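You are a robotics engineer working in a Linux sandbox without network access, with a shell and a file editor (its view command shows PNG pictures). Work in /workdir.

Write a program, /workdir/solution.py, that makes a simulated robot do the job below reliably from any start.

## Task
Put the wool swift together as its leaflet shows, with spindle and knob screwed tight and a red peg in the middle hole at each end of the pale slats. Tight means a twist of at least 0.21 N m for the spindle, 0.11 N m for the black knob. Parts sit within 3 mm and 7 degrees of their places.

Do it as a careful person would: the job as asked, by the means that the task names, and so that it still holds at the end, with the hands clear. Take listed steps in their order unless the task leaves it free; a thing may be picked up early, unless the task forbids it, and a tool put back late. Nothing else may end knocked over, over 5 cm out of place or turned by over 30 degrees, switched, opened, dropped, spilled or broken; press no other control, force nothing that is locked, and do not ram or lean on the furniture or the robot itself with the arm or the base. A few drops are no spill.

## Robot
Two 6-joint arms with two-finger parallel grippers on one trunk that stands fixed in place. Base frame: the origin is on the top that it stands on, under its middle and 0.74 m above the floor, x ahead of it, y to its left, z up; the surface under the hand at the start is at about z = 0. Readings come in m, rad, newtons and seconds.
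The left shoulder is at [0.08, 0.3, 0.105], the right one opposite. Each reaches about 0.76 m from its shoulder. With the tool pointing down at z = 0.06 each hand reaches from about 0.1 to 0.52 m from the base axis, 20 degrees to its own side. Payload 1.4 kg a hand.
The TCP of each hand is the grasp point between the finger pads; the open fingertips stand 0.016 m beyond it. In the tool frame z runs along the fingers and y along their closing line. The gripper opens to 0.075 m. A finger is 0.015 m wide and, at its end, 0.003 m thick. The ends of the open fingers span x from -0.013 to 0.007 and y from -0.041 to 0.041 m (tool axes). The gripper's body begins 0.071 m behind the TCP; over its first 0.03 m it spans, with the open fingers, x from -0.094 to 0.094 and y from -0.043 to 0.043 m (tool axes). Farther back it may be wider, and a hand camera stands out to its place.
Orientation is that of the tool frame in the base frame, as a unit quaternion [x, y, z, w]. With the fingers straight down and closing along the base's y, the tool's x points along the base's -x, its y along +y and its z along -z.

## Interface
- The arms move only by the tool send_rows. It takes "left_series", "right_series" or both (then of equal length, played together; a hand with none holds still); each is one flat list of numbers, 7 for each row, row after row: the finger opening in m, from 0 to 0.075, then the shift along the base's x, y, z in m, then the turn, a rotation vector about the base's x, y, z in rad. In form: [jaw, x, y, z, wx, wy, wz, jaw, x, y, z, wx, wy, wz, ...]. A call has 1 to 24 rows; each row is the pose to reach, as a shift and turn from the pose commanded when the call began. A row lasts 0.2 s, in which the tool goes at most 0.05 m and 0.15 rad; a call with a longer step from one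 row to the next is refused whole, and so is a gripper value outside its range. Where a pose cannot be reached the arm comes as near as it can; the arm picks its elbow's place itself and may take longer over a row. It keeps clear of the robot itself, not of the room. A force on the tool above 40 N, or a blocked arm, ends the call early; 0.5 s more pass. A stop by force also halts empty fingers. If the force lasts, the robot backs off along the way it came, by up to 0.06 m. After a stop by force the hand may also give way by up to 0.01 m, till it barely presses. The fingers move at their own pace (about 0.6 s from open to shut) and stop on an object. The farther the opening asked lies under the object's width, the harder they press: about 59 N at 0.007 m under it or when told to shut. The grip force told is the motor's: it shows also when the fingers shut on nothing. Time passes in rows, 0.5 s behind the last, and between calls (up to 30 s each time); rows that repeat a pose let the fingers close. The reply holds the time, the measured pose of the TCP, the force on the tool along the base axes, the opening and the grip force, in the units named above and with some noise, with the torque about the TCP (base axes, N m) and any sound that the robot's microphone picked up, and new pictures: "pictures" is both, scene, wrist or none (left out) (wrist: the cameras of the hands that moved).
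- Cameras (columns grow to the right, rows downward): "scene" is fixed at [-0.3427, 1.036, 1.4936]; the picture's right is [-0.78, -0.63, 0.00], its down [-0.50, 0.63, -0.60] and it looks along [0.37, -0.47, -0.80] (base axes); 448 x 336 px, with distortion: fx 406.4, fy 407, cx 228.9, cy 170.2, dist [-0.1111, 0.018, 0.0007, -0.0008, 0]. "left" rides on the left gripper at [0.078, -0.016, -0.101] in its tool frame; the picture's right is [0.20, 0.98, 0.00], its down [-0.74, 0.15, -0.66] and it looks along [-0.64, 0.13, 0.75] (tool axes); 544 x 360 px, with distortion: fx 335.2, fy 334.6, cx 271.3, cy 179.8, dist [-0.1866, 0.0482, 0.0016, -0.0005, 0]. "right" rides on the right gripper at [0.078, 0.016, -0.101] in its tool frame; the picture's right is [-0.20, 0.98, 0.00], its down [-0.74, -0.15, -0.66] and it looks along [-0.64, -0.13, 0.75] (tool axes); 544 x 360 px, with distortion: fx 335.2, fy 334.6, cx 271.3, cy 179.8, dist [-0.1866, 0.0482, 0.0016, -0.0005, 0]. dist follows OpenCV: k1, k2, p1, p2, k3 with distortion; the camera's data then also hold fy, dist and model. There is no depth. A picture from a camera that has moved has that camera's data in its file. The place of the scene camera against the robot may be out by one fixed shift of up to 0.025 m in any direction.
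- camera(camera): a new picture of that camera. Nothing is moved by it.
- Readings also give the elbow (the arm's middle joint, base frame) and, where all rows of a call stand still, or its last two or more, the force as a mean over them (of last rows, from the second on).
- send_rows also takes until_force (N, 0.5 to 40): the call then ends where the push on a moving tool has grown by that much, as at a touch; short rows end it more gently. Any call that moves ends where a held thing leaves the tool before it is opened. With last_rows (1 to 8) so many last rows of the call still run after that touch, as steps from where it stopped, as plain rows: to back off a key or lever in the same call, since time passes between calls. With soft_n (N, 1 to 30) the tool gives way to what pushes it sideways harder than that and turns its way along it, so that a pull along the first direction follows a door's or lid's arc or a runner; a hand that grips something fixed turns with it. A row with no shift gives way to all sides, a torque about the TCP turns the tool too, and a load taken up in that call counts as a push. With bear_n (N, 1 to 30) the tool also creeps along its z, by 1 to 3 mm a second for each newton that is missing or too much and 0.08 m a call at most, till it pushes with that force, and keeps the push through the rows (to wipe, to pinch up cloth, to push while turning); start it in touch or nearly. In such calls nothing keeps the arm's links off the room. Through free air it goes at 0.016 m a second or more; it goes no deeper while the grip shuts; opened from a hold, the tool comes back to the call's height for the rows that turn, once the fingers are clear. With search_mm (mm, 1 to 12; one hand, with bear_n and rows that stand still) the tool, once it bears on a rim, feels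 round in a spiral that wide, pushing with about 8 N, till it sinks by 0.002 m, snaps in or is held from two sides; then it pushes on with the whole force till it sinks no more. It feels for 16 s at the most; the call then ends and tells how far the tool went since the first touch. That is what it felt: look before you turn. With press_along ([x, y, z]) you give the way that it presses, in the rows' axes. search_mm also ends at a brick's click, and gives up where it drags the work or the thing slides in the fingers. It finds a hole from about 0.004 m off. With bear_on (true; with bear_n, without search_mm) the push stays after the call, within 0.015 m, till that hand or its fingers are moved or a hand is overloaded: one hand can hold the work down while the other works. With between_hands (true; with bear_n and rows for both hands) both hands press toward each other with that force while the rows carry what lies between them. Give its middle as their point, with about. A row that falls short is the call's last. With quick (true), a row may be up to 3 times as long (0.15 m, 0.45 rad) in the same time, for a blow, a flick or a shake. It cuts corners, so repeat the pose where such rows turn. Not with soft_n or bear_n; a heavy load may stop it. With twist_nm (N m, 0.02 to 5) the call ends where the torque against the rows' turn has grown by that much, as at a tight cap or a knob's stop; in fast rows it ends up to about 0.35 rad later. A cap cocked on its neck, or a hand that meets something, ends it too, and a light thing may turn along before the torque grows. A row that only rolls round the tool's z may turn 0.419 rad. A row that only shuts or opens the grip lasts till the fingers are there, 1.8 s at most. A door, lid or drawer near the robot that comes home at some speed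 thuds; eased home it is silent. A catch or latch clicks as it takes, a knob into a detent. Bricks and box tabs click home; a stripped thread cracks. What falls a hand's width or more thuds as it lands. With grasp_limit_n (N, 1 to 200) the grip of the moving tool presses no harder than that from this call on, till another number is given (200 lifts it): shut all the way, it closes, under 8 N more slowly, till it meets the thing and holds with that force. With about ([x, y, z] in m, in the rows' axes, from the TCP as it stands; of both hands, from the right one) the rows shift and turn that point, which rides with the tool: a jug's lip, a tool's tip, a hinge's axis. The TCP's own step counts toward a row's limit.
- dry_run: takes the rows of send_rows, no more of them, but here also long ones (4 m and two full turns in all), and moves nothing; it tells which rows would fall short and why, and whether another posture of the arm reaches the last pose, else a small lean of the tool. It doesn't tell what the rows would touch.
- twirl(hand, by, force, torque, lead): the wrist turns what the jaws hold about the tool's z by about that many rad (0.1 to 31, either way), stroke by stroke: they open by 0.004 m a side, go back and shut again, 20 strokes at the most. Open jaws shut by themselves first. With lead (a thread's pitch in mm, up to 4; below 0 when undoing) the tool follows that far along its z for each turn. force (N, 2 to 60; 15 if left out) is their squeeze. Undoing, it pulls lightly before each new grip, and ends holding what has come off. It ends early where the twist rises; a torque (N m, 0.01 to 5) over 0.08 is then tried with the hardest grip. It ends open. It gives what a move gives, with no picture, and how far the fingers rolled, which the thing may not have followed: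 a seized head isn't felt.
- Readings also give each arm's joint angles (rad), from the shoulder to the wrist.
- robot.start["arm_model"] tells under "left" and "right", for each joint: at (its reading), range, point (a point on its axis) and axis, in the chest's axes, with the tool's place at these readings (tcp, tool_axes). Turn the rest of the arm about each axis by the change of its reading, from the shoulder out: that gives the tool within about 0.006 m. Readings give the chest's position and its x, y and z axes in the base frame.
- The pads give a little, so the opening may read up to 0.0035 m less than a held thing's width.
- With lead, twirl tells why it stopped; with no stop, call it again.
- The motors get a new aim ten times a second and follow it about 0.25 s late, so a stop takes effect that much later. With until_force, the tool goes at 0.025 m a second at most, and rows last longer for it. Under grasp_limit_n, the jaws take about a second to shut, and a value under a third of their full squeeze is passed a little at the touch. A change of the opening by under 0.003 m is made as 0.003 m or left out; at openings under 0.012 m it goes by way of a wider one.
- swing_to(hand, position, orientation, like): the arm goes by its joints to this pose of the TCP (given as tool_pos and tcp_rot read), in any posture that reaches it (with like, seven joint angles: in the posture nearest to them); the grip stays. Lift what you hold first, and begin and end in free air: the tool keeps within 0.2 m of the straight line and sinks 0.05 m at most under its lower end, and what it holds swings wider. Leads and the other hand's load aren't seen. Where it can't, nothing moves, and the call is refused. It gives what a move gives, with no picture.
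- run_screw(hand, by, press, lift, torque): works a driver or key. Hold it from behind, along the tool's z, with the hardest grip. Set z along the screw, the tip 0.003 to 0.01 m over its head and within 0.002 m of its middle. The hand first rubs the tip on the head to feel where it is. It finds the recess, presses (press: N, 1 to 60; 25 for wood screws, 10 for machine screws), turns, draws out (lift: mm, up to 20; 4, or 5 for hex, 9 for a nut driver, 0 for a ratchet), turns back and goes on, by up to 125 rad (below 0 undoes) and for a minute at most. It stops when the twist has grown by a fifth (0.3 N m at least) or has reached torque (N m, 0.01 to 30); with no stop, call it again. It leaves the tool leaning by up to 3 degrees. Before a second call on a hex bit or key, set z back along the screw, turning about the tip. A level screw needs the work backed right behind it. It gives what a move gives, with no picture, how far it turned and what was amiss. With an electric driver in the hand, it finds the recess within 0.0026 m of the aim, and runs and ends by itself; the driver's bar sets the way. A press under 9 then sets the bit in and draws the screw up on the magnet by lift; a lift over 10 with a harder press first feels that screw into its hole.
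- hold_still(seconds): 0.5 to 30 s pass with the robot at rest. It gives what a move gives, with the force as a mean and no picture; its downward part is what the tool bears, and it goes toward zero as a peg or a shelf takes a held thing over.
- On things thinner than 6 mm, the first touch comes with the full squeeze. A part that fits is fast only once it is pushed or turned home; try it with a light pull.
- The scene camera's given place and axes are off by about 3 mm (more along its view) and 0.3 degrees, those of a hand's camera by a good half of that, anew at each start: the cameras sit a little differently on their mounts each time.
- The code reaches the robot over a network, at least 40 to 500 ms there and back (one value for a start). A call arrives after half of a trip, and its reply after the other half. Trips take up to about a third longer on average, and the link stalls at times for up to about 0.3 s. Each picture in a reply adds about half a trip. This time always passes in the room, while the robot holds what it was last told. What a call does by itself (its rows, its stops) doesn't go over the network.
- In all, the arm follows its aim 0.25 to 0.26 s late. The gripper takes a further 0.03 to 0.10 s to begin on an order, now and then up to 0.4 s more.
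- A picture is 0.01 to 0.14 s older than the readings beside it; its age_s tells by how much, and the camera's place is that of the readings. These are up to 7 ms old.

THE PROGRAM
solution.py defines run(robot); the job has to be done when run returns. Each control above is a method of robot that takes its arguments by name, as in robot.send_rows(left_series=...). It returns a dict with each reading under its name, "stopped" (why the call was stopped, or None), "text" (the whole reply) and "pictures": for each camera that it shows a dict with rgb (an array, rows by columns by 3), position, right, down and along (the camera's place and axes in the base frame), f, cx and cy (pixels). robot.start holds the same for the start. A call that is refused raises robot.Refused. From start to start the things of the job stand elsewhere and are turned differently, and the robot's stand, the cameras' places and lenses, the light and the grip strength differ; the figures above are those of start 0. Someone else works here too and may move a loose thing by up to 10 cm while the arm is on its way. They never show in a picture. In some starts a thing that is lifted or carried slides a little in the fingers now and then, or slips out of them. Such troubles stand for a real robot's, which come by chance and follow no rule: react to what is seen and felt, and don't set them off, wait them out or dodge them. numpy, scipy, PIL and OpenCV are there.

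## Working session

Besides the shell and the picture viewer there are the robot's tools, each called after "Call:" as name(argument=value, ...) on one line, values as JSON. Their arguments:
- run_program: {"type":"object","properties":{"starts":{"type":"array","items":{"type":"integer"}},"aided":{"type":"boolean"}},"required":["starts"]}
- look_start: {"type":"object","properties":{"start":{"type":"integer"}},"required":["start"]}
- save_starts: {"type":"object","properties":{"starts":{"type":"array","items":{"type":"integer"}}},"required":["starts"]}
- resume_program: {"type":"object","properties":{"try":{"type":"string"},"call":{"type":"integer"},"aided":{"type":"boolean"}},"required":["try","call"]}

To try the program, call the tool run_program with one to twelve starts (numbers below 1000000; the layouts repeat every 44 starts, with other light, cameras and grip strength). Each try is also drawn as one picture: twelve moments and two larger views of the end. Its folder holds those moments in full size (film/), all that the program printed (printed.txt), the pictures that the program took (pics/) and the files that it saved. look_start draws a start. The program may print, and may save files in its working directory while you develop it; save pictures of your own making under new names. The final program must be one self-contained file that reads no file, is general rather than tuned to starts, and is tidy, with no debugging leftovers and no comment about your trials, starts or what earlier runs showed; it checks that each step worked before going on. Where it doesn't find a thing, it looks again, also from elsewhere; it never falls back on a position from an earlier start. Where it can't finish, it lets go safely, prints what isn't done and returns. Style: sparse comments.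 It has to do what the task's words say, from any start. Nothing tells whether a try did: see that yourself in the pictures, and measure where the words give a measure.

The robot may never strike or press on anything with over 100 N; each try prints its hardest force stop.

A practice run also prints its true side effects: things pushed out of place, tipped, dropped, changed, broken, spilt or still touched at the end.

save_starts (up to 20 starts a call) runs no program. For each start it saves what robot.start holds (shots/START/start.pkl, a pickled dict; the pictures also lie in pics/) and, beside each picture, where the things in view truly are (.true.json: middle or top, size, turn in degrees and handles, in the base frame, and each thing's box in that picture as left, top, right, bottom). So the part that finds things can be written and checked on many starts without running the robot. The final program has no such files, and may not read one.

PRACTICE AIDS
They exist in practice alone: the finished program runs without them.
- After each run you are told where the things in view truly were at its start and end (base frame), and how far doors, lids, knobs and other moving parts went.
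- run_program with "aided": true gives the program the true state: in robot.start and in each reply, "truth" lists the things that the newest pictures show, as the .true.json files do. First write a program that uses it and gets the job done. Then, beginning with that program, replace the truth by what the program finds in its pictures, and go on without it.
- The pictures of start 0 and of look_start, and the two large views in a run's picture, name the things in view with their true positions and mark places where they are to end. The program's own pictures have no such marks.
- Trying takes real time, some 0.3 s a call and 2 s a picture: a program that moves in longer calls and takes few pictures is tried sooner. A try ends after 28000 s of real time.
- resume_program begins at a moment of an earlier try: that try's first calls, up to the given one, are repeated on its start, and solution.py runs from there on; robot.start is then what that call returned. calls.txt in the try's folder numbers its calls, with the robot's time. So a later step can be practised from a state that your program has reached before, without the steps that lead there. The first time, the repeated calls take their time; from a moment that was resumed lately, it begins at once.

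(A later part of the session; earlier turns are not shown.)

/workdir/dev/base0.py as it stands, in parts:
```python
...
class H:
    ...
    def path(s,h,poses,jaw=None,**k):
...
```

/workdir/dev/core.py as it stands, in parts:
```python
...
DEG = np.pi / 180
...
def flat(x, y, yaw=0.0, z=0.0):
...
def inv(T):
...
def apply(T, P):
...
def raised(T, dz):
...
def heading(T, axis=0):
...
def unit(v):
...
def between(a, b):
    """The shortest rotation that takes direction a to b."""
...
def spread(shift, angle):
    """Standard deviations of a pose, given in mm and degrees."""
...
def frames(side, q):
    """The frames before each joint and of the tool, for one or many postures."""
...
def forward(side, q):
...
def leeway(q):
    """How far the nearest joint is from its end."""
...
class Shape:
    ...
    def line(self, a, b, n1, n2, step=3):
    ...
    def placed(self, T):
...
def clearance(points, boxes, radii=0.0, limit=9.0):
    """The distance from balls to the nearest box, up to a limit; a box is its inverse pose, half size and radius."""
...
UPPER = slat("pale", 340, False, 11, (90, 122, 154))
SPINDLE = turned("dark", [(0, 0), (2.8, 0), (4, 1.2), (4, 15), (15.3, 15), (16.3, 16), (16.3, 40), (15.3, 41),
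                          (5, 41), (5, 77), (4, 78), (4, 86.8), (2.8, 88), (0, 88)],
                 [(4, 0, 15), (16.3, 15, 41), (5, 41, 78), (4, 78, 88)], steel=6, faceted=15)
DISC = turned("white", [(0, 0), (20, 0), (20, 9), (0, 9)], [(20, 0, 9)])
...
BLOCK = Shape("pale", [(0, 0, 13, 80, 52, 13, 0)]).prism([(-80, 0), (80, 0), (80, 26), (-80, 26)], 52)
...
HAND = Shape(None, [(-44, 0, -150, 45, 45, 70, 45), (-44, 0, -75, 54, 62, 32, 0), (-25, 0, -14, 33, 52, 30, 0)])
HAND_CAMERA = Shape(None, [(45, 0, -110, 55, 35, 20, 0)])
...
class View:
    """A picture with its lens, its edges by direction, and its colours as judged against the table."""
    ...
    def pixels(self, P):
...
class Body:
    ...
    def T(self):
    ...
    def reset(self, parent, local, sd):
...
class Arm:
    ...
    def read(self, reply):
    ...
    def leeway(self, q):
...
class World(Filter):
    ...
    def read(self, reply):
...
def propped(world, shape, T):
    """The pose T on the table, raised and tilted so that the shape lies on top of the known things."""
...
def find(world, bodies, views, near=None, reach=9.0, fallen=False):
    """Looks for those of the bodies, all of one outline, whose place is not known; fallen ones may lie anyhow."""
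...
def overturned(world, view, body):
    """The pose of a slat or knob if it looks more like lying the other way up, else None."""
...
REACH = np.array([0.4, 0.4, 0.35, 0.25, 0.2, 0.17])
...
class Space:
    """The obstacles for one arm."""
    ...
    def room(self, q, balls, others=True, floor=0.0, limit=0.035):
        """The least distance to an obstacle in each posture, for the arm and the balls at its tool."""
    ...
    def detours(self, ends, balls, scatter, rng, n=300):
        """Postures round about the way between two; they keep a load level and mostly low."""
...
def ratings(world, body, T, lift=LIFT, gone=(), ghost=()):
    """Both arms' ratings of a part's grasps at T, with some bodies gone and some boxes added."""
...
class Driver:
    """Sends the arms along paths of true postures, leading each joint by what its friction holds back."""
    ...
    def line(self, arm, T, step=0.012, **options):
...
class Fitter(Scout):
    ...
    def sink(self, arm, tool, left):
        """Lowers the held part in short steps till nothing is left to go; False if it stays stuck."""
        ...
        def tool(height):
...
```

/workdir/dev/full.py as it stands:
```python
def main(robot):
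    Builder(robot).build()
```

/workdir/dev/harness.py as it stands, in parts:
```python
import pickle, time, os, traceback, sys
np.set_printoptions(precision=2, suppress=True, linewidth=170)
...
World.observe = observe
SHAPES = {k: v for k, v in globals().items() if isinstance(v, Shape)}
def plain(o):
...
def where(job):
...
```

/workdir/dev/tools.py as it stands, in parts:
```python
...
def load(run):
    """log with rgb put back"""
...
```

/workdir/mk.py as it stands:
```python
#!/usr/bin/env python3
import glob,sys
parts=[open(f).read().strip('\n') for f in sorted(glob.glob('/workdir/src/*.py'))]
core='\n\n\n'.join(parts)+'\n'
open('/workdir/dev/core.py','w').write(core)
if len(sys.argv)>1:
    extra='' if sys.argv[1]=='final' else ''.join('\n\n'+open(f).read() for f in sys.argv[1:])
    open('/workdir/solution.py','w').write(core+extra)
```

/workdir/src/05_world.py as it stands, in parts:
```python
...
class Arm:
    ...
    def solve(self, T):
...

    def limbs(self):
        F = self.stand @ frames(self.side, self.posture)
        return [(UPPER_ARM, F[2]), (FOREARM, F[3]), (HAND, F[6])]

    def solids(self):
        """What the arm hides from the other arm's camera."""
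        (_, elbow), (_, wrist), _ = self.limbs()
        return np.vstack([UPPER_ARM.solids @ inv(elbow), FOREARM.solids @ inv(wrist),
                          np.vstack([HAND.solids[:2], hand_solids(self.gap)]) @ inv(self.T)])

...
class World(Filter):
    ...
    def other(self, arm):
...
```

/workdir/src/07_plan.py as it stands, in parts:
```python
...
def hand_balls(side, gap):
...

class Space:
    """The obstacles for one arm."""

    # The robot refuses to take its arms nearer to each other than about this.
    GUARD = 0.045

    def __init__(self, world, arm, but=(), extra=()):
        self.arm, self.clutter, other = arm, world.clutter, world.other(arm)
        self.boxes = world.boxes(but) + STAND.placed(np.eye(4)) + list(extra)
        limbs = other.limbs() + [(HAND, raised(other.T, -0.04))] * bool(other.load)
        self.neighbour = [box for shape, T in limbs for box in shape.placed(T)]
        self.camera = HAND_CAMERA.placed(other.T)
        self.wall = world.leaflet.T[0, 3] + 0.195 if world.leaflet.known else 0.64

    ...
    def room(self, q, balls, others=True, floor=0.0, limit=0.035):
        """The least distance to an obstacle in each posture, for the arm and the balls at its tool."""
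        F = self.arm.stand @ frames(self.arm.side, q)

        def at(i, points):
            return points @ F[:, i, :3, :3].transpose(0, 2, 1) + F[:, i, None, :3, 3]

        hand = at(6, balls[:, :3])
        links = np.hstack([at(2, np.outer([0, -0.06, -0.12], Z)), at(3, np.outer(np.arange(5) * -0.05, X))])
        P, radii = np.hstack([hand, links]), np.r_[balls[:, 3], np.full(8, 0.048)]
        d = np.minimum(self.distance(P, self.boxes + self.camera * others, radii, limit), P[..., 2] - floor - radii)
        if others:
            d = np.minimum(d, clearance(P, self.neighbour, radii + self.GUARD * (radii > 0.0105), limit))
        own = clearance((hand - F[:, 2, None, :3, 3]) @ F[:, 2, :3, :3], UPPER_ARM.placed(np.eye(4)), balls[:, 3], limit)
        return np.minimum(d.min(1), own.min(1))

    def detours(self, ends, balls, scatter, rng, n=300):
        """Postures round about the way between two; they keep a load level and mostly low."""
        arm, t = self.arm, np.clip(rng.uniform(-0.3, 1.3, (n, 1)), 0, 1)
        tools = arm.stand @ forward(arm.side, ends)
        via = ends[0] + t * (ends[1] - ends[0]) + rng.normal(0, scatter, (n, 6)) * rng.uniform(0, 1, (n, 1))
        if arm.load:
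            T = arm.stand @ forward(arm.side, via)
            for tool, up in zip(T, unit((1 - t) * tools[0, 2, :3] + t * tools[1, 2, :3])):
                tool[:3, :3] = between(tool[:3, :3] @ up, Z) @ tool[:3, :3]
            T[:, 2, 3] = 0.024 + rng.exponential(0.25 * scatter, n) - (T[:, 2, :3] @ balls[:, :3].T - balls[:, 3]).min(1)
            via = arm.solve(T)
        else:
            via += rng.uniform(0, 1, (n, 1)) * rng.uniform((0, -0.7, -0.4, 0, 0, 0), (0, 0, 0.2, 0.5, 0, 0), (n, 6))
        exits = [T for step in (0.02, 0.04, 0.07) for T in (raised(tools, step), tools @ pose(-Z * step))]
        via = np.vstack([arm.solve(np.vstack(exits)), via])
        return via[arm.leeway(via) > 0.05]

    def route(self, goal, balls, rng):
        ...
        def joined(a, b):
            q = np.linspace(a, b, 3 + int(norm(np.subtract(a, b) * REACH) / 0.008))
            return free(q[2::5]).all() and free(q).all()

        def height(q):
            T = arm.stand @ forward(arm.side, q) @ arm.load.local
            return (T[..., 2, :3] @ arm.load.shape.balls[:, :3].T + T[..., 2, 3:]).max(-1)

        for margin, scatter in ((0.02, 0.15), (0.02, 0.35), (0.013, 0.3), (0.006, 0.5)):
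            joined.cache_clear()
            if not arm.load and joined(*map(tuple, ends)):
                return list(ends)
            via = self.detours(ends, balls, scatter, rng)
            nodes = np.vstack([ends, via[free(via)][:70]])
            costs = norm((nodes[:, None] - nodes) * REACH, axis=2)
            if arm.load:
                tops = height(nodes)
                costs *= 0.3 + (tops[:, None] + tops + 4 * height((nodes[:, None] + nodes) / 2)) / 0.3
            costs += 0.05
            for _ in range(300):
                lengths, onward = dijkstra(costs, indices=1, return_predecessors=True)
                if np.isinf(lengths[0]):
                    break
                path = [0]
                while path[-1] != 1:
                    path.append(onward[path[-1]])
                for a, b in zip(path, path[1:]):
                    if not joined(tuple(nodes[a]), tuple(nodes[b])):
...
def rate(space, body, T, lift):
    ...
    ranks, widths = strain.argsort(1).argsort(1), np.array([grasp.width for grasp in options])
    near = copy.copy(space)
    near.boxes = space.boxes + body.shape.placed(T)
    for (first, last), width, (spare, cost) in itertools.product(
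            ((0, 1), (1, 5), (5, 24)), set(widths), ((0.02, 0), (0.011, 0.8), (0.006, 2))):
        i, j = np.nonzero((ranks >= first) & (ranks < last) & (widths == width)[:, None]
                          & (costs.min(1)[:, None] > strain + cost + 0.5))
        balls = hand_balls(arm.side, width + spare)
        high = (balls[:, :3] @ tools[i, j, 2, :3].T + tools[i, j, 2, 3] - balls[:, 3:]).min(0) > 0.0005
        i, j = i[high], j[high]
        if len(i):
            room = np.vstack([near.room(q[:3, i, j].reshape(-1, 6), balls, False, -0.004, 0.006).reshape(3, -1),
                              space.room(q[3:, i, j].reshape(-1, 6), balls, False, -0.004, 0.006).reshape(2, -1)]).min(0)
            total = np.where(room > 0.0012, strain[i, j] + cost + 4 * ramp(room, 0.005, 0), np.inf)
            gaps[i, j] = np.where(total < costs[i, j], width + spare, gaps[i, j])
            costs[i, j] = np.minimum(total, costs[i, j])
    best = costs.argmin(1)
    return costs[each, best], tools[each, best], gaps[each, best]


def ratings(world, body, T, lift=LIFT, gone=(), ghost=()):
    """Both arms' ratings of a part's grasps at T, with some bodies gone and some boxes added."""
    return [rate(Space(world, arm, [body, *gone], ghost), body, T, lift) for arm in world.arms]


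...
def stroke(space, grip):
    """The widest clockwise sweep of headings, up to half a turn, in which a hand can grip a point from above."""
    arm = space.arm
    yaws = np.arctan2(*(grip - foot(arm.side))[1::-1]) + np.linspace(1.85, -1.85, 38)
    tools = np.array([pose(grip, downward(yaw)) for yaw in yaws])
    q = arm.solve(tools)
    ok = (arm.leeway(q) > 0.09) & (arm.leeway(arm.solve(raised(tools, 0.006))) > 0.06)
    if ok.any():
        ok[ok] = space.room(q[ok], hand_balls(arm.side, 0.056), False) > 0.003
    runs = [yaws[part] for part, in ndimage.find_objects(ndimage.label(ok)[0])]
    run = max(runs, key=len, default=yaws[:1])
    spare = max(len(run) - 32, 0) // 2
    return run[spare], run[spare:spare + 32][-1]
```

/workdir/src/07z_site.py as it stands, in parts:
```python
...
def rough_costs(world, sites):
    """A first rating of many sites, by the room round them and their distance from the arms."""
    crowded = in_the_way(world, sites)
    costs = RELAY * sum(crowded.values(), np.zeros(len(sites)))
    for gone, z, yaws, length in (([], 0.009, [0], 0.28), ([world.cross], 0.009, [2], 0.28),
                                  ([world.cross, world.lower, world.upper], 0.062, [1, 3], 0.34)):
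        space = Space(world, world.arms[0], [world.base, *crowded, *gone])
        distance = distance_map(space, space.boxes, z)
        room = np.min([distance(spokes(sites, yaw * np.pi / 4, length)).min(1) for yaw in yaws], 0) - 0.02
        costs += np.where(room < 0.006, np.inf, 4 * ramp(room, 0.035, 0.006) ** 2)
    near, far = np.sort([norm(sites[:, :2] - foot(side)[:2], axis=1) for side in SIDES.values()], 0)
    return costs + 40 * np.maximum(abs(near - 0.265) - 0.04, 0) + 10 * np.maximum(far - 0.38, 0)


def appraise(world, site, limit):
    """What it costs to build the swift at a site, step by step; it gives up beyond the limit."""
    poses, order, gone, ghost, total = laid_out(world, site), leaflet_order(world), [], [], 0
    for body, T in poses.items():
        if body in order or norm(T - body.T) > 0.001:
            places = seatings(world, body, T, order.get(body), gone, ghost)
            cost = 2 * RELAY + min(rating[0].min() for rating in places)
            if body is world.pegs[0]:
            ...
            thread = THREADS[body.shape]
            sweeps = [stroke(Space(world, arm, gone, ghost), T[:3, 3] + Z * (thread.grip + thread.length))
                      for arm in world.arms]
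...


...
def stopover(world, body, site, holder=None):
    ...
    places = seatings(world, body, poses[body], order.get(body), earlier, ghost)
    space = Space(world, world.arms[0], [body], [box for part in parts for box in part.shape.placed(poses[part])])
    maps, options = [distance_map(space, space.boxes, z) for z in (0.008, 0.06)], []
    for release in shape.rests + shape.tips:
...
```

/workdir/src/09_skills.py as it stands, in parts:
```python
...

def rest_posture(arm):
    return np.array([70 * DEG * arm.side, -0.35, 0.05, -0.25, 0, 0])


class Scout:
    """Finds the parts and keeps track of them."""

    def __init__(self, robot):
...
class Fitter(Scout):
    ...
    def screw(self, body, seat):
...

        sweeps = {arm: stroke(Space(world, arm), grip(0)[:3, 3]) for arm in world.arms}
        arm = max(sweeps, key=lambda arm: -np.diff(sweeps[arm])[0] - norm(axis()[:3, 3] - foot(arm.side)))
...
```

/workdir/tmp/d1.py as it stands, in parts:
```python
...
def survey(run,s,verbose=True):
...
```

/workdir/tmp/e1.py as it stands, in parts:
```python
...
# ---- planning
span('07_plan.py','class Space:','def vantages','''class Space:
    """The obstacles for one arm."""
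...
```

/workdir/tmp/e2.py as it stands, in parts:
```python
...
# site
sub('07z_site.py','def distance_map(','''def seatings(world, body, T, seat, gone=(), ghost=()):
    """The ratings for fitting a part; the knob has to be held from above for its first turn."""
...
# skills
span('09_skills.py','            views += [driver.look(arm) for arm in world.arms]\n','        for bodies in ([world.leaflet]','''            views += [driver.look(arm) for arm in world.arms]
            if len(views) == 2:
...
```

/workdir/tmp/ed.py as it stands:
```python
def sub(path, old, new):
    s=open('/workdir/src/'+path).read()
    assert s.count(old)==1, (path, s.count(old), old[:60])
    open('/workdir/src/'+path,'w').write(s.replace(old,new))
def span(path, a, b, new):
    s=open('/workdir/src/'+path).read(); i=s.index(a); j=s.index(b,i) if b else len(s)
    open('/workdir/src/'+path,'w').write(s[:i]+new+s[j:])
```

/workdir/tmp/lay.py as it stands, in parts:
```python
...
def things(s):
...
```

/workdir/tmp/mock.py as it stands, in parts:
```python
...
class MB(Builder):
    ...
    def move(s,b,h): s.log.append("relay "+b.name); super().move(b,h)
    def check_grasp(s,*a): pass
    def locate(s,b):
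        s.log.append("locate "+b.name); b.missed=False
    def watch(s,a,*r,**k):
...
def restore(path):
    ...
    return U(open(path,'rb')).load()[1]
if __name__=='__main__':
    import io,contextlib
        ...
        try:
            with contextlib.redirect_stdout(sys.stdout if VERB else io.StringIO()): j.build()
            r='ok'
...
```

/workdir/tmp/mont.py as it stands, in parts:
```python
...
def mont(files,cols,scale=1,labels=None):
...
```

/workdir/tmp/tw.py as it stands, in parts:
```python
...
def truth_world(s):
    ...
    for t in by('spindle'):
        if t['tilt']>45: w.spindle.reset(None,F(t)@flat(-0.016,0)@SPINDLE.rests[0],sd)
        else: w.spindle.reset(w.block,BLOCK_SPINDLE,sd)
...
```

```bash
cd /workdir && export OMP_NUM_THREADS=1 && python3 - <<'EOF'
s=open('/workdir/tmp/mock.py').read()
s=s.replace("    def check_grasp(s,*a): pass\n","    def check_grasp(s,*a): pass\n    def sink(s,a,tool,left): s.driver.line(a,tool(0)); return True\n")
s=s.replace("if __name__=='__main__':","""_route=Space.route
def route(sp,goal,balls,rng):
    try: return _route(sp,goal,balls,rng)
    except Blocked:
        if os.environ.get('B'):
            a=sp.arm; e=np.array([a.posture,goal]); T=a.stand@forward(a.side,e)
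            print('BLOCKED',a.name,a.load and a.load.name,T[:,:3,3]*1000,T[:,2,:3],'room',sp.room(e,balls)*1000,sp.room(e,balls,False)*1000,e,a.leeway(e))
            pickle.dump((sp,goal,balls),open('tmp/blk%s.pkl'%os.environ['B'],'wb')); raise SystemExit
        raise
Space.route=route
if __name__=='__main__':""")
open('/workdir/tmp/mock.py','w').write(s)
EOF
(for s in 5 21; do B=$s python3 tmp/mock.py $s; done > tmp/o1.txt 2>&1 & for s in 8 32; do B=$s python3 tmp/mock.py $s; done > tmp/o2.txt 2>&1; wait; cat tmp/o1.txt tmp/o2.txt | cut -c1-250); sed -i 's/contextlib.redirect_stdout(sys.stdout if VERB else/contextlib.redirect_stdout(sys.stdout if VERB or os.environ.get("B") else/' tmp/mock.py; ls tmp/blk*
```

```text
tmp/blk21.pkl
tmp/blk32.pkl
tmp/blk5.pkl
tmp/blk8.pkl
```

```bash
cd /workdir && export OMP_NUM_THREADS=1 && cat > tmp/r1.py <<'EOF'
from tw import *
import core
rng=np.random.default_rng(0)
for k in sys.argv[1:]:
    sp,goal,balls=pickle.load(open(f'tmp/blk{k}.pkl','rb'))
    a=sp.arm; e=np.array([a.posture,goal]); T=a.stand@forward(a.side,e)
    print(k,'BLOCKED',a.name,a.load and a.load.name,(T[:,:3,3]*1000).round().tolist(),T[:,2,2],'room',sp.room(e,balls)*1000,sp.room(e,balls,False)*1000,a.leeway(e)); print(e)
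    for sc in (0.15,0.35,0.5):
        via=sp.detours(e,balls,sc,rng); r=sp.room(via,balls); print('  ',sc,len(via),(r>0.02).sum(),(r>0.006).sum())
    ok=0; t=time.time()
    for i in range(4):
        try: p=sp.route(goal,balls,rng); ok+=1
        except Blocked: pass
    print('  ok',ok,time.time()-t)
EOF
python3 tmp/r1.py 5 21 8 32
```

```text
5 BLOCKED left peg [[313.0, 6.0, 84.0], [256.0, 347.0, 130.0]] [-0.853 -0.853] room [14. 15.] [14. 15.] [0.435 0.301]
[[-1.186  0.455  0.057 -0.47   0.549 -1.49 ]
 [ 0.9   -0.454  0.781 -0.336 -0.55   1.59 ]]
   0.15 204 50 87
   0.35 140 48 74
   0.5 110 44 60
  ok 0 12.912017822265625
21 BLOCKED right disc [[135.0, 186.0, 48.0], [415.0, -300.0, 48.0]] [-0.921 -0.921] room [-22.487  30.   ] [13.586 30.   ] [0.618 0.932]
[[ 1.392  0.721 -0.411 -0.653  0.209  0.527]
 [ 0.     0.165  0.402 -0.967 -0.    -0.   ]]
   0.15 299 128 174
   0.35 248 109 136
   0.5 219 80 120
  ok 0 10.032114744186401
8 BLOCKED right peg [[444.0, -123.0, 97.0], [140.0, 96.0, 143.0]] [-0.853 -0.853] room [14. 15.] [14. 15.] [0.422 0.318]
[[ 0.729  0.504 -0.07  -0.469 -0.549  1.637]
 [ 1.062  0.342 -0.021 -0.41   0.544 -1.741]]
   0.15 166 55 92
   0.35 116 54 72
   0.5 109 52 69
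  ok 1 10.05890941619873
32 BLOCKED right peg [[298.0, -397.0, 84.0], [345.0, 68.0, 130.0]] [-0.765 -0.765] room [14. 15.] [14. 15.] [0.451 0.357]
[[-0.941  0.112  0.601 -0.486  0.668 -1.214]
 [ 1.219  0.624 -0.308 -0.392 -0.697  1.689]]
   0.15 177 58 101
   0.35 128 55 86
   0.5 103 44 62
  ok 0 12.781943321228027
```

```bash
cd /workdir && export OMP_NUM_THREADS=1 && cat > tmp/e3.py <<'EOF'
import sys; sys.path.insert(0,'/workdir/tmp')
from ed import *
span('07_plan.py','        if arm.load:\n            T = arm.stand @ forward(arm.side, via)','        exits = ','''        T = arm.stand @ forward(arm.side, via)
        via += rng.uniform(0, 1, (n, 1)) * rng.uniform((0, -0.7, -0.4, 0, 0, 0), (0, 0, 0.2, 0.5, 0, 0), (n, 6))
        if arm.load:
            for tool, up in zip(T, unit((1 - t) * tools[0, 2, :3] + t * tools[1, 2, :3])):
                tool[:3, :3] = between(tool[:3, :3] @ up, Z) @ tool[:3, :3]
            floors = rng.choice([0.024, lowest(tools, balls).max() + 0.005], n)
            T[:, 2, 3] += floors + rng.exponential(0.2 * scatter, n) - lowest(T, balls)
            via = np.where(rng.random((n, 1)) > scatter - 0.15, arm.solve(T), via)
''')
sub('07_plan.py','class Space:\n    """The obstacles for one arm."""','''def lowest(T, balls):
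    """The height of the lowest of some balls, for many poses."""
    return (T[:, 2, :3] @ balls[:, :3].T + T[:, 2, 3:] - balls[:, 3]).min(1)


def rest_posture(arm):
    return np.array([70 * DEG * arm.side, -0.1, -0.2, -0.25, 0, 0])


class Space:
    """The obstacles for one arm, with the other as it stands or as it will be parked."""''')
sub('07_plan.py','''    def __init__(self, world, arm, but=(), extra=()):''','''    def __init__(self, world, arm, but=(), extra=(), parked=False):''')
sub('07_plan.py','''        limbs = other.limbs() + [(HAND, raised(other.T, -0.04))] * bool(other.load)
        self.neighbour = [box for shape, T in limbs for box in shape.placed(T)]
        self.camera = HAND_CAMERA.placed(other.T)
''','''        limbs = other.limbs(rest_posture(other) if parked else other.posture)
        self.boxes += HAND_CAMERA.placed(limbs[-1][1])
        limbs += [(HAND, raised(other.T, -0.04))] * bool(other.load and not parked)
        self.neighbour = [box for shape, T in limbs for box in shape.placed(T)]
''')
sub('07_plan.py','self.boxes + self.camera * others,','self.boxes,')
sub('07_plan.py','''        high = (balls[:, :3] @ tools[i, j, 2, :3].T + tools[i, j, 2, 3] - balls[:, 3:]).min(0) > 0.0005
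''','''        high = lowest(tools[i, j], balls) > 0.0005
''')
sub('07_plan.py','balls, False, -0.004, 0.006).reshape(3, -1)','balls, True, -0.004, 0.006).reshape(3, -1)')
sub('07_plan.py','balls, False, -0.004, 0.006).reshape(2, -1)','balls, True, -0.004, 0.006).reshape(2, -1)')
sub('07_plan.py','[body, *gone], ghost), body','[body, *gone], ghost, True), body')
sub('07_plan.py','hand_balls(arm.side, 0.056), False) > 0.003','hand_balls(arm.side, 0.056)) > 0.003')
sub('07z_site.py','Space(world, arm, gone, ghost), T','Space(world, arm, gone, ghost, True), T')
sub('07z_site.py','[world.base, *crowded, *gone])','[world.base, *crowded, *gone], parked=True)')
sub('07z_site.py','for box in part.shape.placed(poses[part])])\n    maps','for box in part.shape.placed(poses[part])], True)\n    maps')
sub('09_skills.py','stroke(Space(world, arm), grip','stroke(Space(world, arm, parked=True), grip')
span('09_skills.py','def rest_posture(arm):','class Scout','')
sub('05_world.py','''    def limbs(self):
        F = self.stand @ frames(self.side, self.posture)''','''    def limbs(self, posture):
        F = self.stand @ frames(self.side, posture)''')
sub('05_world.py','= self.limbs()','= self.limbs(self.posture)')
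EOF
python3 tmp/e3.py && ./mk.py && python3 tmp/r1.py 5 8 32
```

```text
5 BLOCKED left peg [[313.0, 6.0, 84.0], [256.0, 347.0, 130.0]] [-0.853 -0.853] room [14. 15.] [14. 15.] [0.435 0.301]
[[-1.186  0.455  0.057 -0.47   0.549 -1.49 ]
 [ 0.9   -0.454  0.781 -0.336 -0.55   1.59 ]]
   0.15 174 85 103
   0.35 131 80 94
   0.5 147 83 99
  ok 4 7.873830318450928
8 BLOCKED right peg [[444.0, -123.0, 97.0], [140.0, 96.0, 143.0]] [-0.853 -0.853] room [14. 15.] [14. 15.] [0.422 0.318]
[[ 0.729  0.504 -0.07  -0.469 -0.549  1.637]
 [ 1.062  0.342 -0.021 -0.41   0.544 -1.741]]
   0.15 134 72 92
   0.35 140 84 100
   0.5 140 84 97
  ok 2 9.452633380889893
32 BLOCKED right peg [[298.0, -397.0, 84.0], [345.0, 68.0, 130.0]] [-0.765 -0.765] room [14. 15.] [14. 15.] [0.451 0.357]
[[-0.941  0.112  0.601 -0.486  0.668 -1.214]
 [ 1.219  0.624 -0.308 -0.392 -0.697  1.689]]
   0.15 158 87 110
   0.35 144 82 102
   0.5 143 78 102
  ok 0 11.737345933914185
```

```bash
cd /workdir && export OMP_NUM_THREADS=1 && cat > tmp/r2.py <<'EOF'
from tw import *
from scipy.sparse.csgraph import connected_components
rng=np.random.default_rng(0)
for k in sys.argv[1:]:
    sp,goal,balls=pickle.load(open(f'tmp/blk{k}.pkl','rb'))
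    a=sp.arm; ends=np.array([a.posture,goal]); tight=sp.room(ends,balls)-0.002
    for margin,sc in ((0.02,0.15),(0.013,0.3),(0.006,0.5)):
        def free(q):
            away = norm((q[:, None] - ends) * REACH, axis=2)
            return sp.room(q, balls) >= np.minimum((tight + 0.25 * np.maximum(away - 0.01, 0)).min(1), margin)
        via=sp.detours(ends,balls,sc,rng); N=np.vstack([ends,via[free(via)][:50]]); n=len(N); A=np.zeros((n,n))
        for i in range(n):
            for j in range(i):
                q=np.linspace(N[i],N[j],3+int(norm((N[i]-N[j])*REACH)/0.02)); A[i,j]=A[j,i]=free(q).all()
        c,l=connected_components(A); print(k,margin,'deg',A[0].sum(),A[1].sum(),'dens',A.mean().round(2),'conn',l[0]==l[1],np.bincount(l)[l[:2]])
        print('   az',np.histogram(N[:,0],np.linspace(*sorted(ends[:,0]),8))[0])
EOF
python3 tmp/r2.py 8 32
```

```text
8 0.02 deg 25.0 21.0 dens 0.48 conn False [27 25]
   az [11  4  1  0  2  2 13]
8 0.013 deg 21.0 24.0 dens 0.47 conn True [52 52]
   az [11  3  1  1  1  2  9]
8 0.006 deg 30.0 22.0 dens 0.59 conn True [51 51]
   az [ 6  2  2  3  1  5 11]
32 0.02 deg 26.0 20.0 dens 0.45 conn False [29 23]
   az [12  0  0  0  0  0 13]
32 0.013 deg 19.0 24.0 dens 0.47 conn True [52 52]
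   az [11  1  0  3  2  1 11]
32 0.006 deg 23.0 27.0 dens 0.6 conn True [52 52]
   az [12  5  3  4  4  5  5]
```

```bash
cd /workdir && export OMP_NUM_THREADS=1 && cat > tmp/e3.py <<'EOF'
import sys; sys.path.insert(0,'/workdir/tmp')
from ed import *
sub('07_plan.py','rng, n=300):','rng, n=600):')
sub('07_plan.py','np.clip(rng.uniform(-0.3, 1.3, (n, 1)), 0, 1)','np.clip(rng.uniform(-0.08, 1.08, (n, 1)), 0, 1)')
sub('07_plan.py','((0.02, 0.15), (0.02, 0.35), (0.013, 0.3), (0.006, 0.5))','((0.02, 0.15), (0.02, 0.35), (0.013, 0.3), (0.009, 0.4), (0.006, 0.5))')
sub('07_plan.py','via[free(via)][:70]','via[free(via)][:90]')
sub('07_plan.py','for _ in range(300):','for _ in range(700):')
EOF
python3 tmp/e3.py && ./mk.py && python3 tmp/r1.py 5 8 32 | grep -v '^ *\['
```

```text
5 BLOCKED left peg [[313.0, 6.0, 84.0], [256.0, 347.0, 130.0]] [-0.853 -0.853] room [14. 15.] [14. 15.] [0.435 0.301]
   0.15 273 113 143
   0.35 246 128 165
   0.5 260 136 182
  ok 4 12.193809270858765
8 BLOCKED right peg [[444.0, -123.0, 97.0], [140.0, 96.0, 143.0]] [-0.853 -0.853] room [14. 15.] [14. 15.] [0.422 0.318]
   0.15 205 85 111
   0.35 210 120 150
   0.5 243 137 155
  ok 4 13.756271362304688
32 BLOCKED right peg [[298.0, -397.0, 84.0], [345.0, 68.0, 130.0]] [-0.765 -0.765] room [14. 15.] [14. 15.] [0.451 0.357]
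   0.15 205 91 129
   0.35 223 123 164
   0.5 244 135 164
  ok 4 20.627928256988525
```

```bash
cd /workdir && export OMP_NUM_THREADS=1 && cat > tmp/s1.py <<'EOF'
from tw import *
for s in range(44):
    if s==23: continue
    w=truth_world(s)
    if not w.spindle.known or w.spindle.parent: print(s,'-' if not w.spindle.known else 'standing',end='; '); continue
    L=inv(w.block.T)@w.spindle.T; b=SPINDLE.balls
    d=clearance(apply(w.spindle.T,b[:,:3]),BLOCK.placed(w.block.T),b[:,3]); 
    R=ratings(w,w.spindle,w.spindle.T)
    print(f"\n{s} pos{(w.spindle.T[:2,3]*1000).round()} inblk{(apply(L,Z*.028)[:2]*1000).round()} dir{heading(L,2)/DEG:.0f} gap{d.min()*1000:.0f} n={[int(np.isfinite(r[0]).sum()) for r in R]} best={min(r[0].min() for r in R):.1f}",end=' ')
EOF
python3 tmp/s1.py
```

```text
0 pos[338. -77.] inblk[-114.  -17.] dir177 gap6 n=[14, 11] best=0.1 1 standing; 
2 pos[ 332. -259.] inblk[-86.  46.] dir155 gap-14 n=[6, 11] best=0.1 
3 pos[ 341. -279.] inblk[-96.  12.] dir-179 gap-12 n=[4, 6] best=0.1 
4 pos[317. -99.] inblk[-163.   26.] dir177 gap55 n=[14, 11] best=0.1 5 standing; 
6 pos[ 345. -413.] inblk[-100.  -23.] dir90 gap4 n=[0, 4] best=1.0 
7 pos[ 342. -118.] inblk[-84.  33.] dir157 gap-14 n=[4, 8] best=0.1 
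8 pos[252. -58.] inblk[-114.  -10.] dir-2 gap-15 n=[2, 4] best=0.1 
9 pos[275.   8.] inblk[-107.   81.] dir127 gap13 n=[9, 14] best=0.0 
10 pos[ 269. -222.] inblk[-98. -27.] dir89 gap2 n=[3, 3] best=2.2 
11 pos[ 269. -209.] inblk[-102.  -58.] dir9 gap-7 n=[1, 1] best=0.0 
12 pos[ 323. -155.] inblk[-99.  -7.] dir160 gap-8 n=[6, 10] best=0.3 
13 pos[ 267. -209.] inblk[-85.  26.] dir159 gap-14 n=[5, 5] best=0.2 
14 pos[ 319. -323.] inblk[-94.  62.] dir99 gap2 n=[4, 13] best=0.4 
15 pos[ 273. -262.] inblk[-80.  70.] dir-174 gap1 n=[0, 4] best=1.9 
16 pos[ 263. -111.] inblk[-84. -29.] dir-177 gap-14 n=[3, 5] best=0.1 
17 pos[ 256. -355.] inblk[-99.   7.] dir148 gap-5 n=[4, 7] best=0.3 
18 pos[230. -64.] inblk[-96.  66.] dir157 gap0 n=[2, 4] best=0.2 
19 pos[ 249. -127.] inblk[-120.   30.] dir119 gap24 n=[8, 11] best=0.0 
20 pos[ 225. -411.] inblk[-129.  -19.] dir34 gap-2 n=[3, 6] best=0.1 
21 pos[ 159. -155.] inblk[-126.  -57.] dir36 gap-4 n=[7, 4] best=0.0 
22 pos[ 331. -346.] inblk[-167.  -81.] dir-158 gap64 n=[0, 6] best=1.3 
24 pos[ 207. -244.] inblk[-182.   -1.] dir-1 gap42 n=[2, 6] best=0.0 
25 pos[ 356. -171.] inblk[-103.    7.] dir142 gap-0 n=[4, 11] best=0.4 
26 pos[270. -72.] inblk[-86. -52.] dir-114 gap-9 n=[4, 7] best=0.0 
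27 pos[ 255. -439.] inblk[-219.   -2.] dir-81 gap123 n=[0, 8] best=0.1 
28 pos[ 388. -275.] inblk[-94. -16.] dir170 gap-14 n=[6, 4] best=0.0 
29 pos[ 192. -206.] inblk[-169.   -9.] dir120 gap73 n=[5, 10] best=0.2 30 -; 
31 pos[ 240. -193.] inblk[-112.    1.] dir11 gap-15 n=[2, 2] best=0.1 
32 pos[ 245. -348.] inblk[-87.  10.] dir-180 gap-14 n=[0, 0] best=inf 
33 pos[216.  -5.] inblk[-108.  165.] dir-13 gap96 n=[8, 8] best=0.1 
34 pos[ 278. -132.] inblk[-112.   13.] dir-8 gap-15 n=[1, 2] best=0.2 
35 pos[ 323. -114.] inblk[-94.  -4.] dir168 gap-13 n=[6, 4] best=0.0 
36 pos[ 381. -406.] inblk[-78. -67.] dir-177 gap-1 n=[0, 4] best=0.1 
37 pos[ 133. -148.] inblk[-187.   -9.] dir20 gap50 n=[10, 6] best=0.0 38 standing; 39 standing; 
40 pos[267. -74.] inblk[-70. -85.] dir-108 gap6 n=[4, 9] best=0.0 
41 pos[ 341. -304.] inblk[-129.  -66.] dir-149 gap24 n=[2, 8] best=0.0 
42 pos[ 321. -174.] inblk[-89. -31.] dir177 gap-14 n=[6, 7] best=0.2 
43 pos[173. -70.] inblk[-81.  57.] dir153 gap-10 n=[0, 0] best=inf 
```

```bash
cd /workdir && export OMP_NUM_THREADS=1 && cat tmp/lay.py | head -20; python3 - <<'EOF'
import sys; sys.path.insert(0,'/workdir/tmp')
from tw import *
for s in (3,32,43,8):
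    for t in things(s):
        if t['name'] in('spindle','peg block'): print(s,{k:v for k,v in t.items() if k not in('box',)})
    w=truth_world(s); print(w.block.T[:2,3],heading(w.block.T)/DEG)
ims=[]
for s in (3,32,43,8,2,16):
    S=pickle.load(open(f'shots/{s}/start.pkl','rb')); v=View(S['pictures']['scene']); w=truth_world(s)
    u=v.pixels(apply(inv(v.given),w.spindle.T[:3,3])).astype(int)
    ims.append(cv2.resize(v.rgb[max(u[1]-35,0):u[1]+35,max(u[0]-45,0):u[0]+45,::-1],(360,280),interpolation=cv2.INTER_CUBIC))
cv2.imwrite('tmp/a.png',mont(ims,3))
EOF
```

```text
import json,glob,os
def things(s):
    T={}
    for c in ('scene','left','right'):
        for t in json.load(open(f'shots/{s}/pics/000_{c}.true.json'))['things']:
            T[(t['name'],tuple(t['centre']))]=t
    return list(T.values())
if __name__=='__main__':
    names=set()
    for s in sorted(int(x) for x in os.listdir('shots')):
        T=things(s)
        names|={(t['name'],tuple(t['size'])) for t in T}
        o=f'{s:2d} '
        for nm,ab in (('threaded base slat','B'),('dark cross slat','X'),('pale swift slat','P'),('spindle','S'),('bearing disc','D'),('black knob','K')):
            for t in T:
                if t['name']==nm:
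                    c=t['centre']; o+=f" {ab}({c[0]*1000:.0f},{c[1]*1000:.0f}"+(f",{c[2]*1000:.0f}" if ab in 'S' else '')+(f" y{t['yaw']:.0f}" if ab in 'BXPS' else '')+(f" t{t['tilt']}" if t['tilt'] else '')+")"
        p=[t['centre'] for t in T if t['name']=='red peg']
        if p: o+=f" pegs{len(p)}({sum(a[0] for a in p)/len(p)*1000:.0f},{sum(a[1] for a in p)/len(p)*1000:.0f})"
        print(o)
3 {'name': 'spindle', 'centre': [0.297, -0.28, 0.016], 'size': [0.032, 0.032, 0.088], 'yaw': -179.0, 'tilt': 90, 'foot_top_z': [-0.003, 0.034]}
3 {'name': 'peg block', 'centre': [0.409, -0.291, 0.013], 'size': [0.104, 0.16, 0.026], 'yaw': -92.0, 'tilt': 0, 'foot_top_z': [0.0, 0.026]}
[ 0.408 -0.292] 0.0
32 {'name': 'spindle', 'centre': [0.201, -0.342, 0.016], 'size': [0.032, 0.032, 0.088], 'yaw': 172.0, 'tilt': 90, 'foot_top_z': [-0.003, 0.034]}
32 {'name': 'peg block', 'centre': [0.302, -0.366, 0.013], 'size': [0.104, 0.16, 0.026], 'yaw': -98.0, 'tilt': 0, 'foot_top_z': [0.0, 0.026]}
[ 0.302 -0.366] -8.0
43 {'name': 'spindle', 'centre': [0.132, -0.053, 0.016], 'size': [0.032, 0.032, 0.088], 'yaw': 157.0, 'tilt': 90, 'foot_top_z': [-0.007, 0.039]}
[ 0.232 -0.111] 4.0
8 {'name': 'spindle', 'centre': [0.289, -0.081, 0.016], 'size': [0.032, 0.032, 0.088], 'yaw': -32.0, 'tilt': 90, 'foot_top_z': [-0.003, 0.034]}
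[ 0.38  -0.121] -29.999999999999996
```

View /workdir/tmp/a.png

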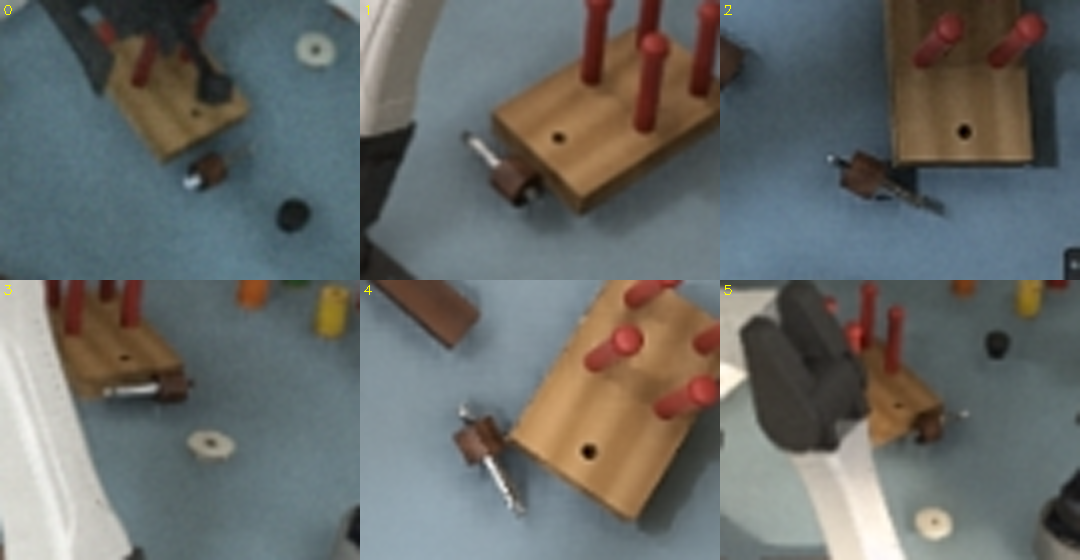

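```bash
cd /workdir && export OMP_NUM_THREADS=1 && python3 - <<'EOF'
import sys; sys.path.insert(0,'/workdir/tmp')
from mock import *
for s in (3,8,21):
    f=sorted(glob.glob(f'runs/023_start{s}/ck_*.pkl'),key=lambda f:int(f.split('_')[-1][:-4]))[0]
    w=restore(f).world
    print(s,heading(w.spindle.T,2)/DEG,[t['yaw'] for t in things(s) if t['name']=='spindle'])
EOF
```

```text
3 -90.94196684456358 [-179.0]
8 51.08046137977887 [-32.0]
21 102.27892861879889 [18.0]
```

```bash
cd /workdir && export OMP_NUM_THREADS=1 && sed -i "s/w.spindle.reset(None,F(t)@flat(-0.016,0)/w.spindle.reset(None,F(t)@flat(0,0,np.pi\/2)@flat(-0.016,0)/" tmp/tw.py && python3 tmp/s1.py | tr '\n' ' ' | sed 's/pos\[[^]]*\]//g; s/inblk\[[^]]*\]//g; s/  */ /g'
```

```text
 0 dir-93 gap33 n=[4, 11] best=0.1 1 standing; 2 dir-115 gap5 n=[1, 5] best=0.3 3 dir-89 gap15 n=[0, 14] best=0.3 4 dir-93 gap82 n=[4, 11] best=0.1 5 standing; 6 dir180 gap-14 n=[1, 7] best=0.2 7 dir-113 gap-4 n=[3, 4] best=0.5 8 dir88 gap2 n=[6, 2] best=2.6 9 dir-143 gap41 n=[10, 9] best=0.0 10 dir179 gap-14 n=[6, 6] best=0.1 11 dir99 gap2 n=[0, 3] best=0.4 12 dir-110 gap12 n=[3, 10] best=0.1 13 dir-111 gap-2 n=[1, 5] best=0.4 14 dir-171 gap12 n=[2, 9] best=0.0 15 dir-84 gap7 n=[0, 5] best=1.1 16 dir-87 gap4 n=[2, 4] best=1.5 17 dir-122 gap8 n=[0, 8] best=0.4 18 dir-113 gap27 n=[4, 9] best=0.0 19 dir-151 gap13 n=[7, 9] best=0.0 20 dir124 gap9 n=[1, 9] best=0.2 21 dir126 gap9 n=[5, 7] best=0.0 22 dir-68 gap94 n=[0, 5] best=0.1 24 dir89 gap70 n=[7, 12] best=0.1 25 dir-128 gap7 n=[4, 6] best=0.0 26 dir-24 gap14 n=[2, 13] best=0.3 27 dir9 gap93 n=[0, 7] best=0.1 28 dir-100 gap10 n=[1, 14] best=0.4 29 dir-150 gap59 n=[2, 1] best=0.0 30 -; 31 dir101 gap-3 n=[3, 4] best=2.0 32 dir-90 gap7 n=[0, 4] best=0.9 33 dir77 gap70 n=[9, 5] best=0.0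 34 dir82 gap2 n=[0, 2] best=5.1 35 dir-102 gap10 n=[1, 13] best=0.4 36 dir-87 gap-1 n=[0, 2] best=0.1 37 dir110 gap70 n=[7, 9] best=0.0 38 standing; 39 standing; 40 dir-18 gap28 n=[3, 11] best=0.1 41 dir-59 gap55 n=[0, 14] best=0.2 42 dir-93 gap8 n=[2, 6] best=0.2 43 dir-117 gap13 n=[3, 6] best=0.0 
```

```bash
cd /workdir && df -h . | tail -1 && du -sh runs && du -sh runs/023_start1 && python3 - <<'EOF'
s=open('/workdir/dev/harness.py').read()
s=s.replace("SHAPES = {k: v for","""_look = Driver.look
def dlook(self, arm):
    view = _look(self, arm); w = self.world
    keep = w.clutter, w.heights; w.clutter = w.heights = None
    class P(pickle.Pickler):
        def persistent_id(s, o): return plain(o)
    pic = dict(R.log[-1][2]['pictures'][arm.name], rgb=cv2.imencode('.jpg', view.rgb, [cv2.IMWRITE_JPEG_QUALITY, 98, cv2.IMWRITE_JPEG_SAMPLING_FACTOR, cv2.IMWRITE_JPEG_SAMPLING_FACTOR_444])[1])
    reply, w.reply = w.reply, None
    with gzip.open(f'w{R.n:04d}.gz', 'wb', 1) as f: P(f).dump((arm.name, pic, w))
    w.clutter, w.heights = keep; w.reply = reply
    return view
Driver.look = dlook
SHAPES = {k: v for""").replace("import pickle,","import gzip, pickle,")
open('/workdir/dev/harness.py','w').write(s)
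EOF
export OMP_NUM_THREADS=1; (timeout 560 python3 tmp/mock.py 5 8 11 21 32 34 > tmp/o1.txt 2>&1 & timeout 560 python3 tmp/mock.py 43 12 13 15 17 2 > tmp/o2.txt 2>&1; wait; cat tmp/o1.txt tmp/o2.txt | cut -c1-320); python3 -c "import cv2; print(cv2.__version__, cv2.IMWRITE_JPEG_SAMPLING_FACTOR_444)"
```

```text
/dev/vda        252G  2.3G   79G   3% /
664M	runs
111M	runs/023_start1
5 ok 40s rows 3315 pics 131 ['8strokes', '14strokes', 'noview']
8 ok 41s rows 3153 pics 129 ['9strokes', 'noview', '15strokes', 'noview']
11 ok 42s rows 3203 pics 125 ['relay spindle', 'noview', '9strokes', 'noview', '14strokes', 'noview']
21 ok 122s rows 3499 pics 136 ['relay disc', 'T:there is no free way for the right arm', 'T:there is no free way for the left arm', 'noview', '9strokes', 'noview', 'T:there is no free way for the left arm', 'noview', '15strokes', 'noview']
32 ok 36s rows 3360 pics 129 ['9strokes', 'noview', '15strokes', 'noview']
34 ok 37s rows 3239 pics 128 ['relay spindle', 'noview', '9strokes', 'noview', '15strokes', 'noview']
43 ok 28s rows 3128 pics 127 ['9strokes', 'noview', '15strokes', 'noview']
12 ok 29s rows 3194 pics 131 ['9strokes', '15strokes', 'noview']
13 ok 34s rows 3133 pics 127 ['9strokes', 'noview', '15strokes', 'noview']
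15 ok 38s rows 3358 pics 136 ['relay spindle', '9strokes', 'noview', '15strokes']
17 ok 44s rows 3243 pics 126 ['9strokes', 'noview', '14strokes', 'noview']
2 ok 31s rows 3284 pics 129 ['9strokes', 'noview', '15strokes', 'noview']
4.12.0 1118481
```

```bash
cd /workdir && export OMP_NUM_THREADS=1 && cat > tmp/d2.py <<'EOF'
from d1 import *
for s in sys.argv[1:]:
    w,V=survey(f'runs/010_start{s}',int(s),False)
    for b in (w.upper,w.cross,w.spindle,w.knob,w.discs[0]):
        if not b.known: continue
        T=b.T; vs=sorted(V,key=lambda v:norm(v.pixels(apply(inv(v.T),T[:3,3]))-v.c))[:2]
        w.read(vs[0].reply); o=overturned(w,vs[0],b); fl=w.flip
        b.known=False; t=time.time(); find(w,[b],vs,T[:2,3],9,True)
        print(b.name,b.known,(b.T-T)[:3,3]*1000,b.T[2,2].round(2),f'{time.time()-t:.1f}s',[(round(float(v[0]),1),round(float(v[1][2,2]),1),int(v[1][2,3]*1000)) for v in w.verdicts[:7]],np.array(fl))
        b.reset(None,T,spread(1,1))
    T=propped(w,UPPER,w.block.T@flat(-0.06,0.08,1.57)); print(T[:3,3]*1000,T[2,:3])
    T=propped(w,DISC,w.block.T@flat(-0.06,0.02,1.57)); print(T[:3,3]*1000,T[2,:3])
EOF
python3 tmp/d2.py 3 25
```

```text
3 11+0.4s bas:1 cro:3 low:4 upp:5 spi:3 kno:5 dis:1 dis:4 peg:3 peg:3 peg:3 peg:3 blo:2 lea:5
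upper pale slat True [-0.287  0.8    0.061] 1.0 2.6s [(11.2, 1.0, 0), (10.7, -1.0, 18)] [0.906 0.899]
cross slat True [-0.305 -1.474  0.082] 1.0 2.2s [(6.9, 1.0, 0), (6.3, -1.0, 18)] [0.987 0.917]
spindle True [ 0.35 -2.29  0.  ] 0.0 0.7s [(1.7, 0.0, 16)] [0 0]
knob True [-0.013 -0.005  0.   ] 1.0 6.0s [(4.7, 1.0, 0)] [1.    0.632]
disc True [-0.87   0.149  0.   ] 1.0 6.4s [(1.6, 1.0, 0), (1.2, -0.0, 20)] [0.829 0.817]
[ 352.159 -212.831   23.347] [-0.124 -0.003  0.992]
[ 350.746 -271.522   28.005] [-0. -0.  1.]
25 11+0.3s bas:1 cro:2 low:1 upp:1 spi:3 kno:2 dis:1 dis:2 peg:1 peg:1 peg:2 peg:2 blo:1 lea:nan
upper pale slat True [-0.447  0.318 -0.   ] 1.0 3.4s [(7.4, 1.0, 0), (3.3, -1.0, 18), (3.2, -1.0, 18), (2.6, 1.0, 0), (1.8, 1.0, 0)] [0.796 0.677]
cross slat True [ 0.351  0.058 18.029] -1.0 2.2s [(2.5, -1.0, 18), (2.5, 1.0, 0)] [0.706 0.7  ]
spindle False [0. 0. 0.] 0.0 1.0s [] [0.    0.138]
knob True [ 0.445 -1.3    0.   ] 1.0 7.3s [(4.1, 1.0, 0)] [0.4   0.424]
disc True [0. 0. 0.] 1.0 3.5s [(4.3, 1.0, 0), (1.5, -0.0, 20)] [0.912 0.91 ]
[379.049 -82.251  23.365] [-0.125 -0.004  0.992]
[ 377.347 -140.934   28.01 ] [-0.001 -0.     1.   ]
```

```bash
cd /workdir && ./mk.py dev/harness.py dev/full.py && python3 -c "import ast;ast.parse(open('solution.py').read())" && python3 -m pyflakes solution.py 2>/dev/null | head; rm -rf bak/src03; cp -r src bak/src03
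```

```text
(no output)
```

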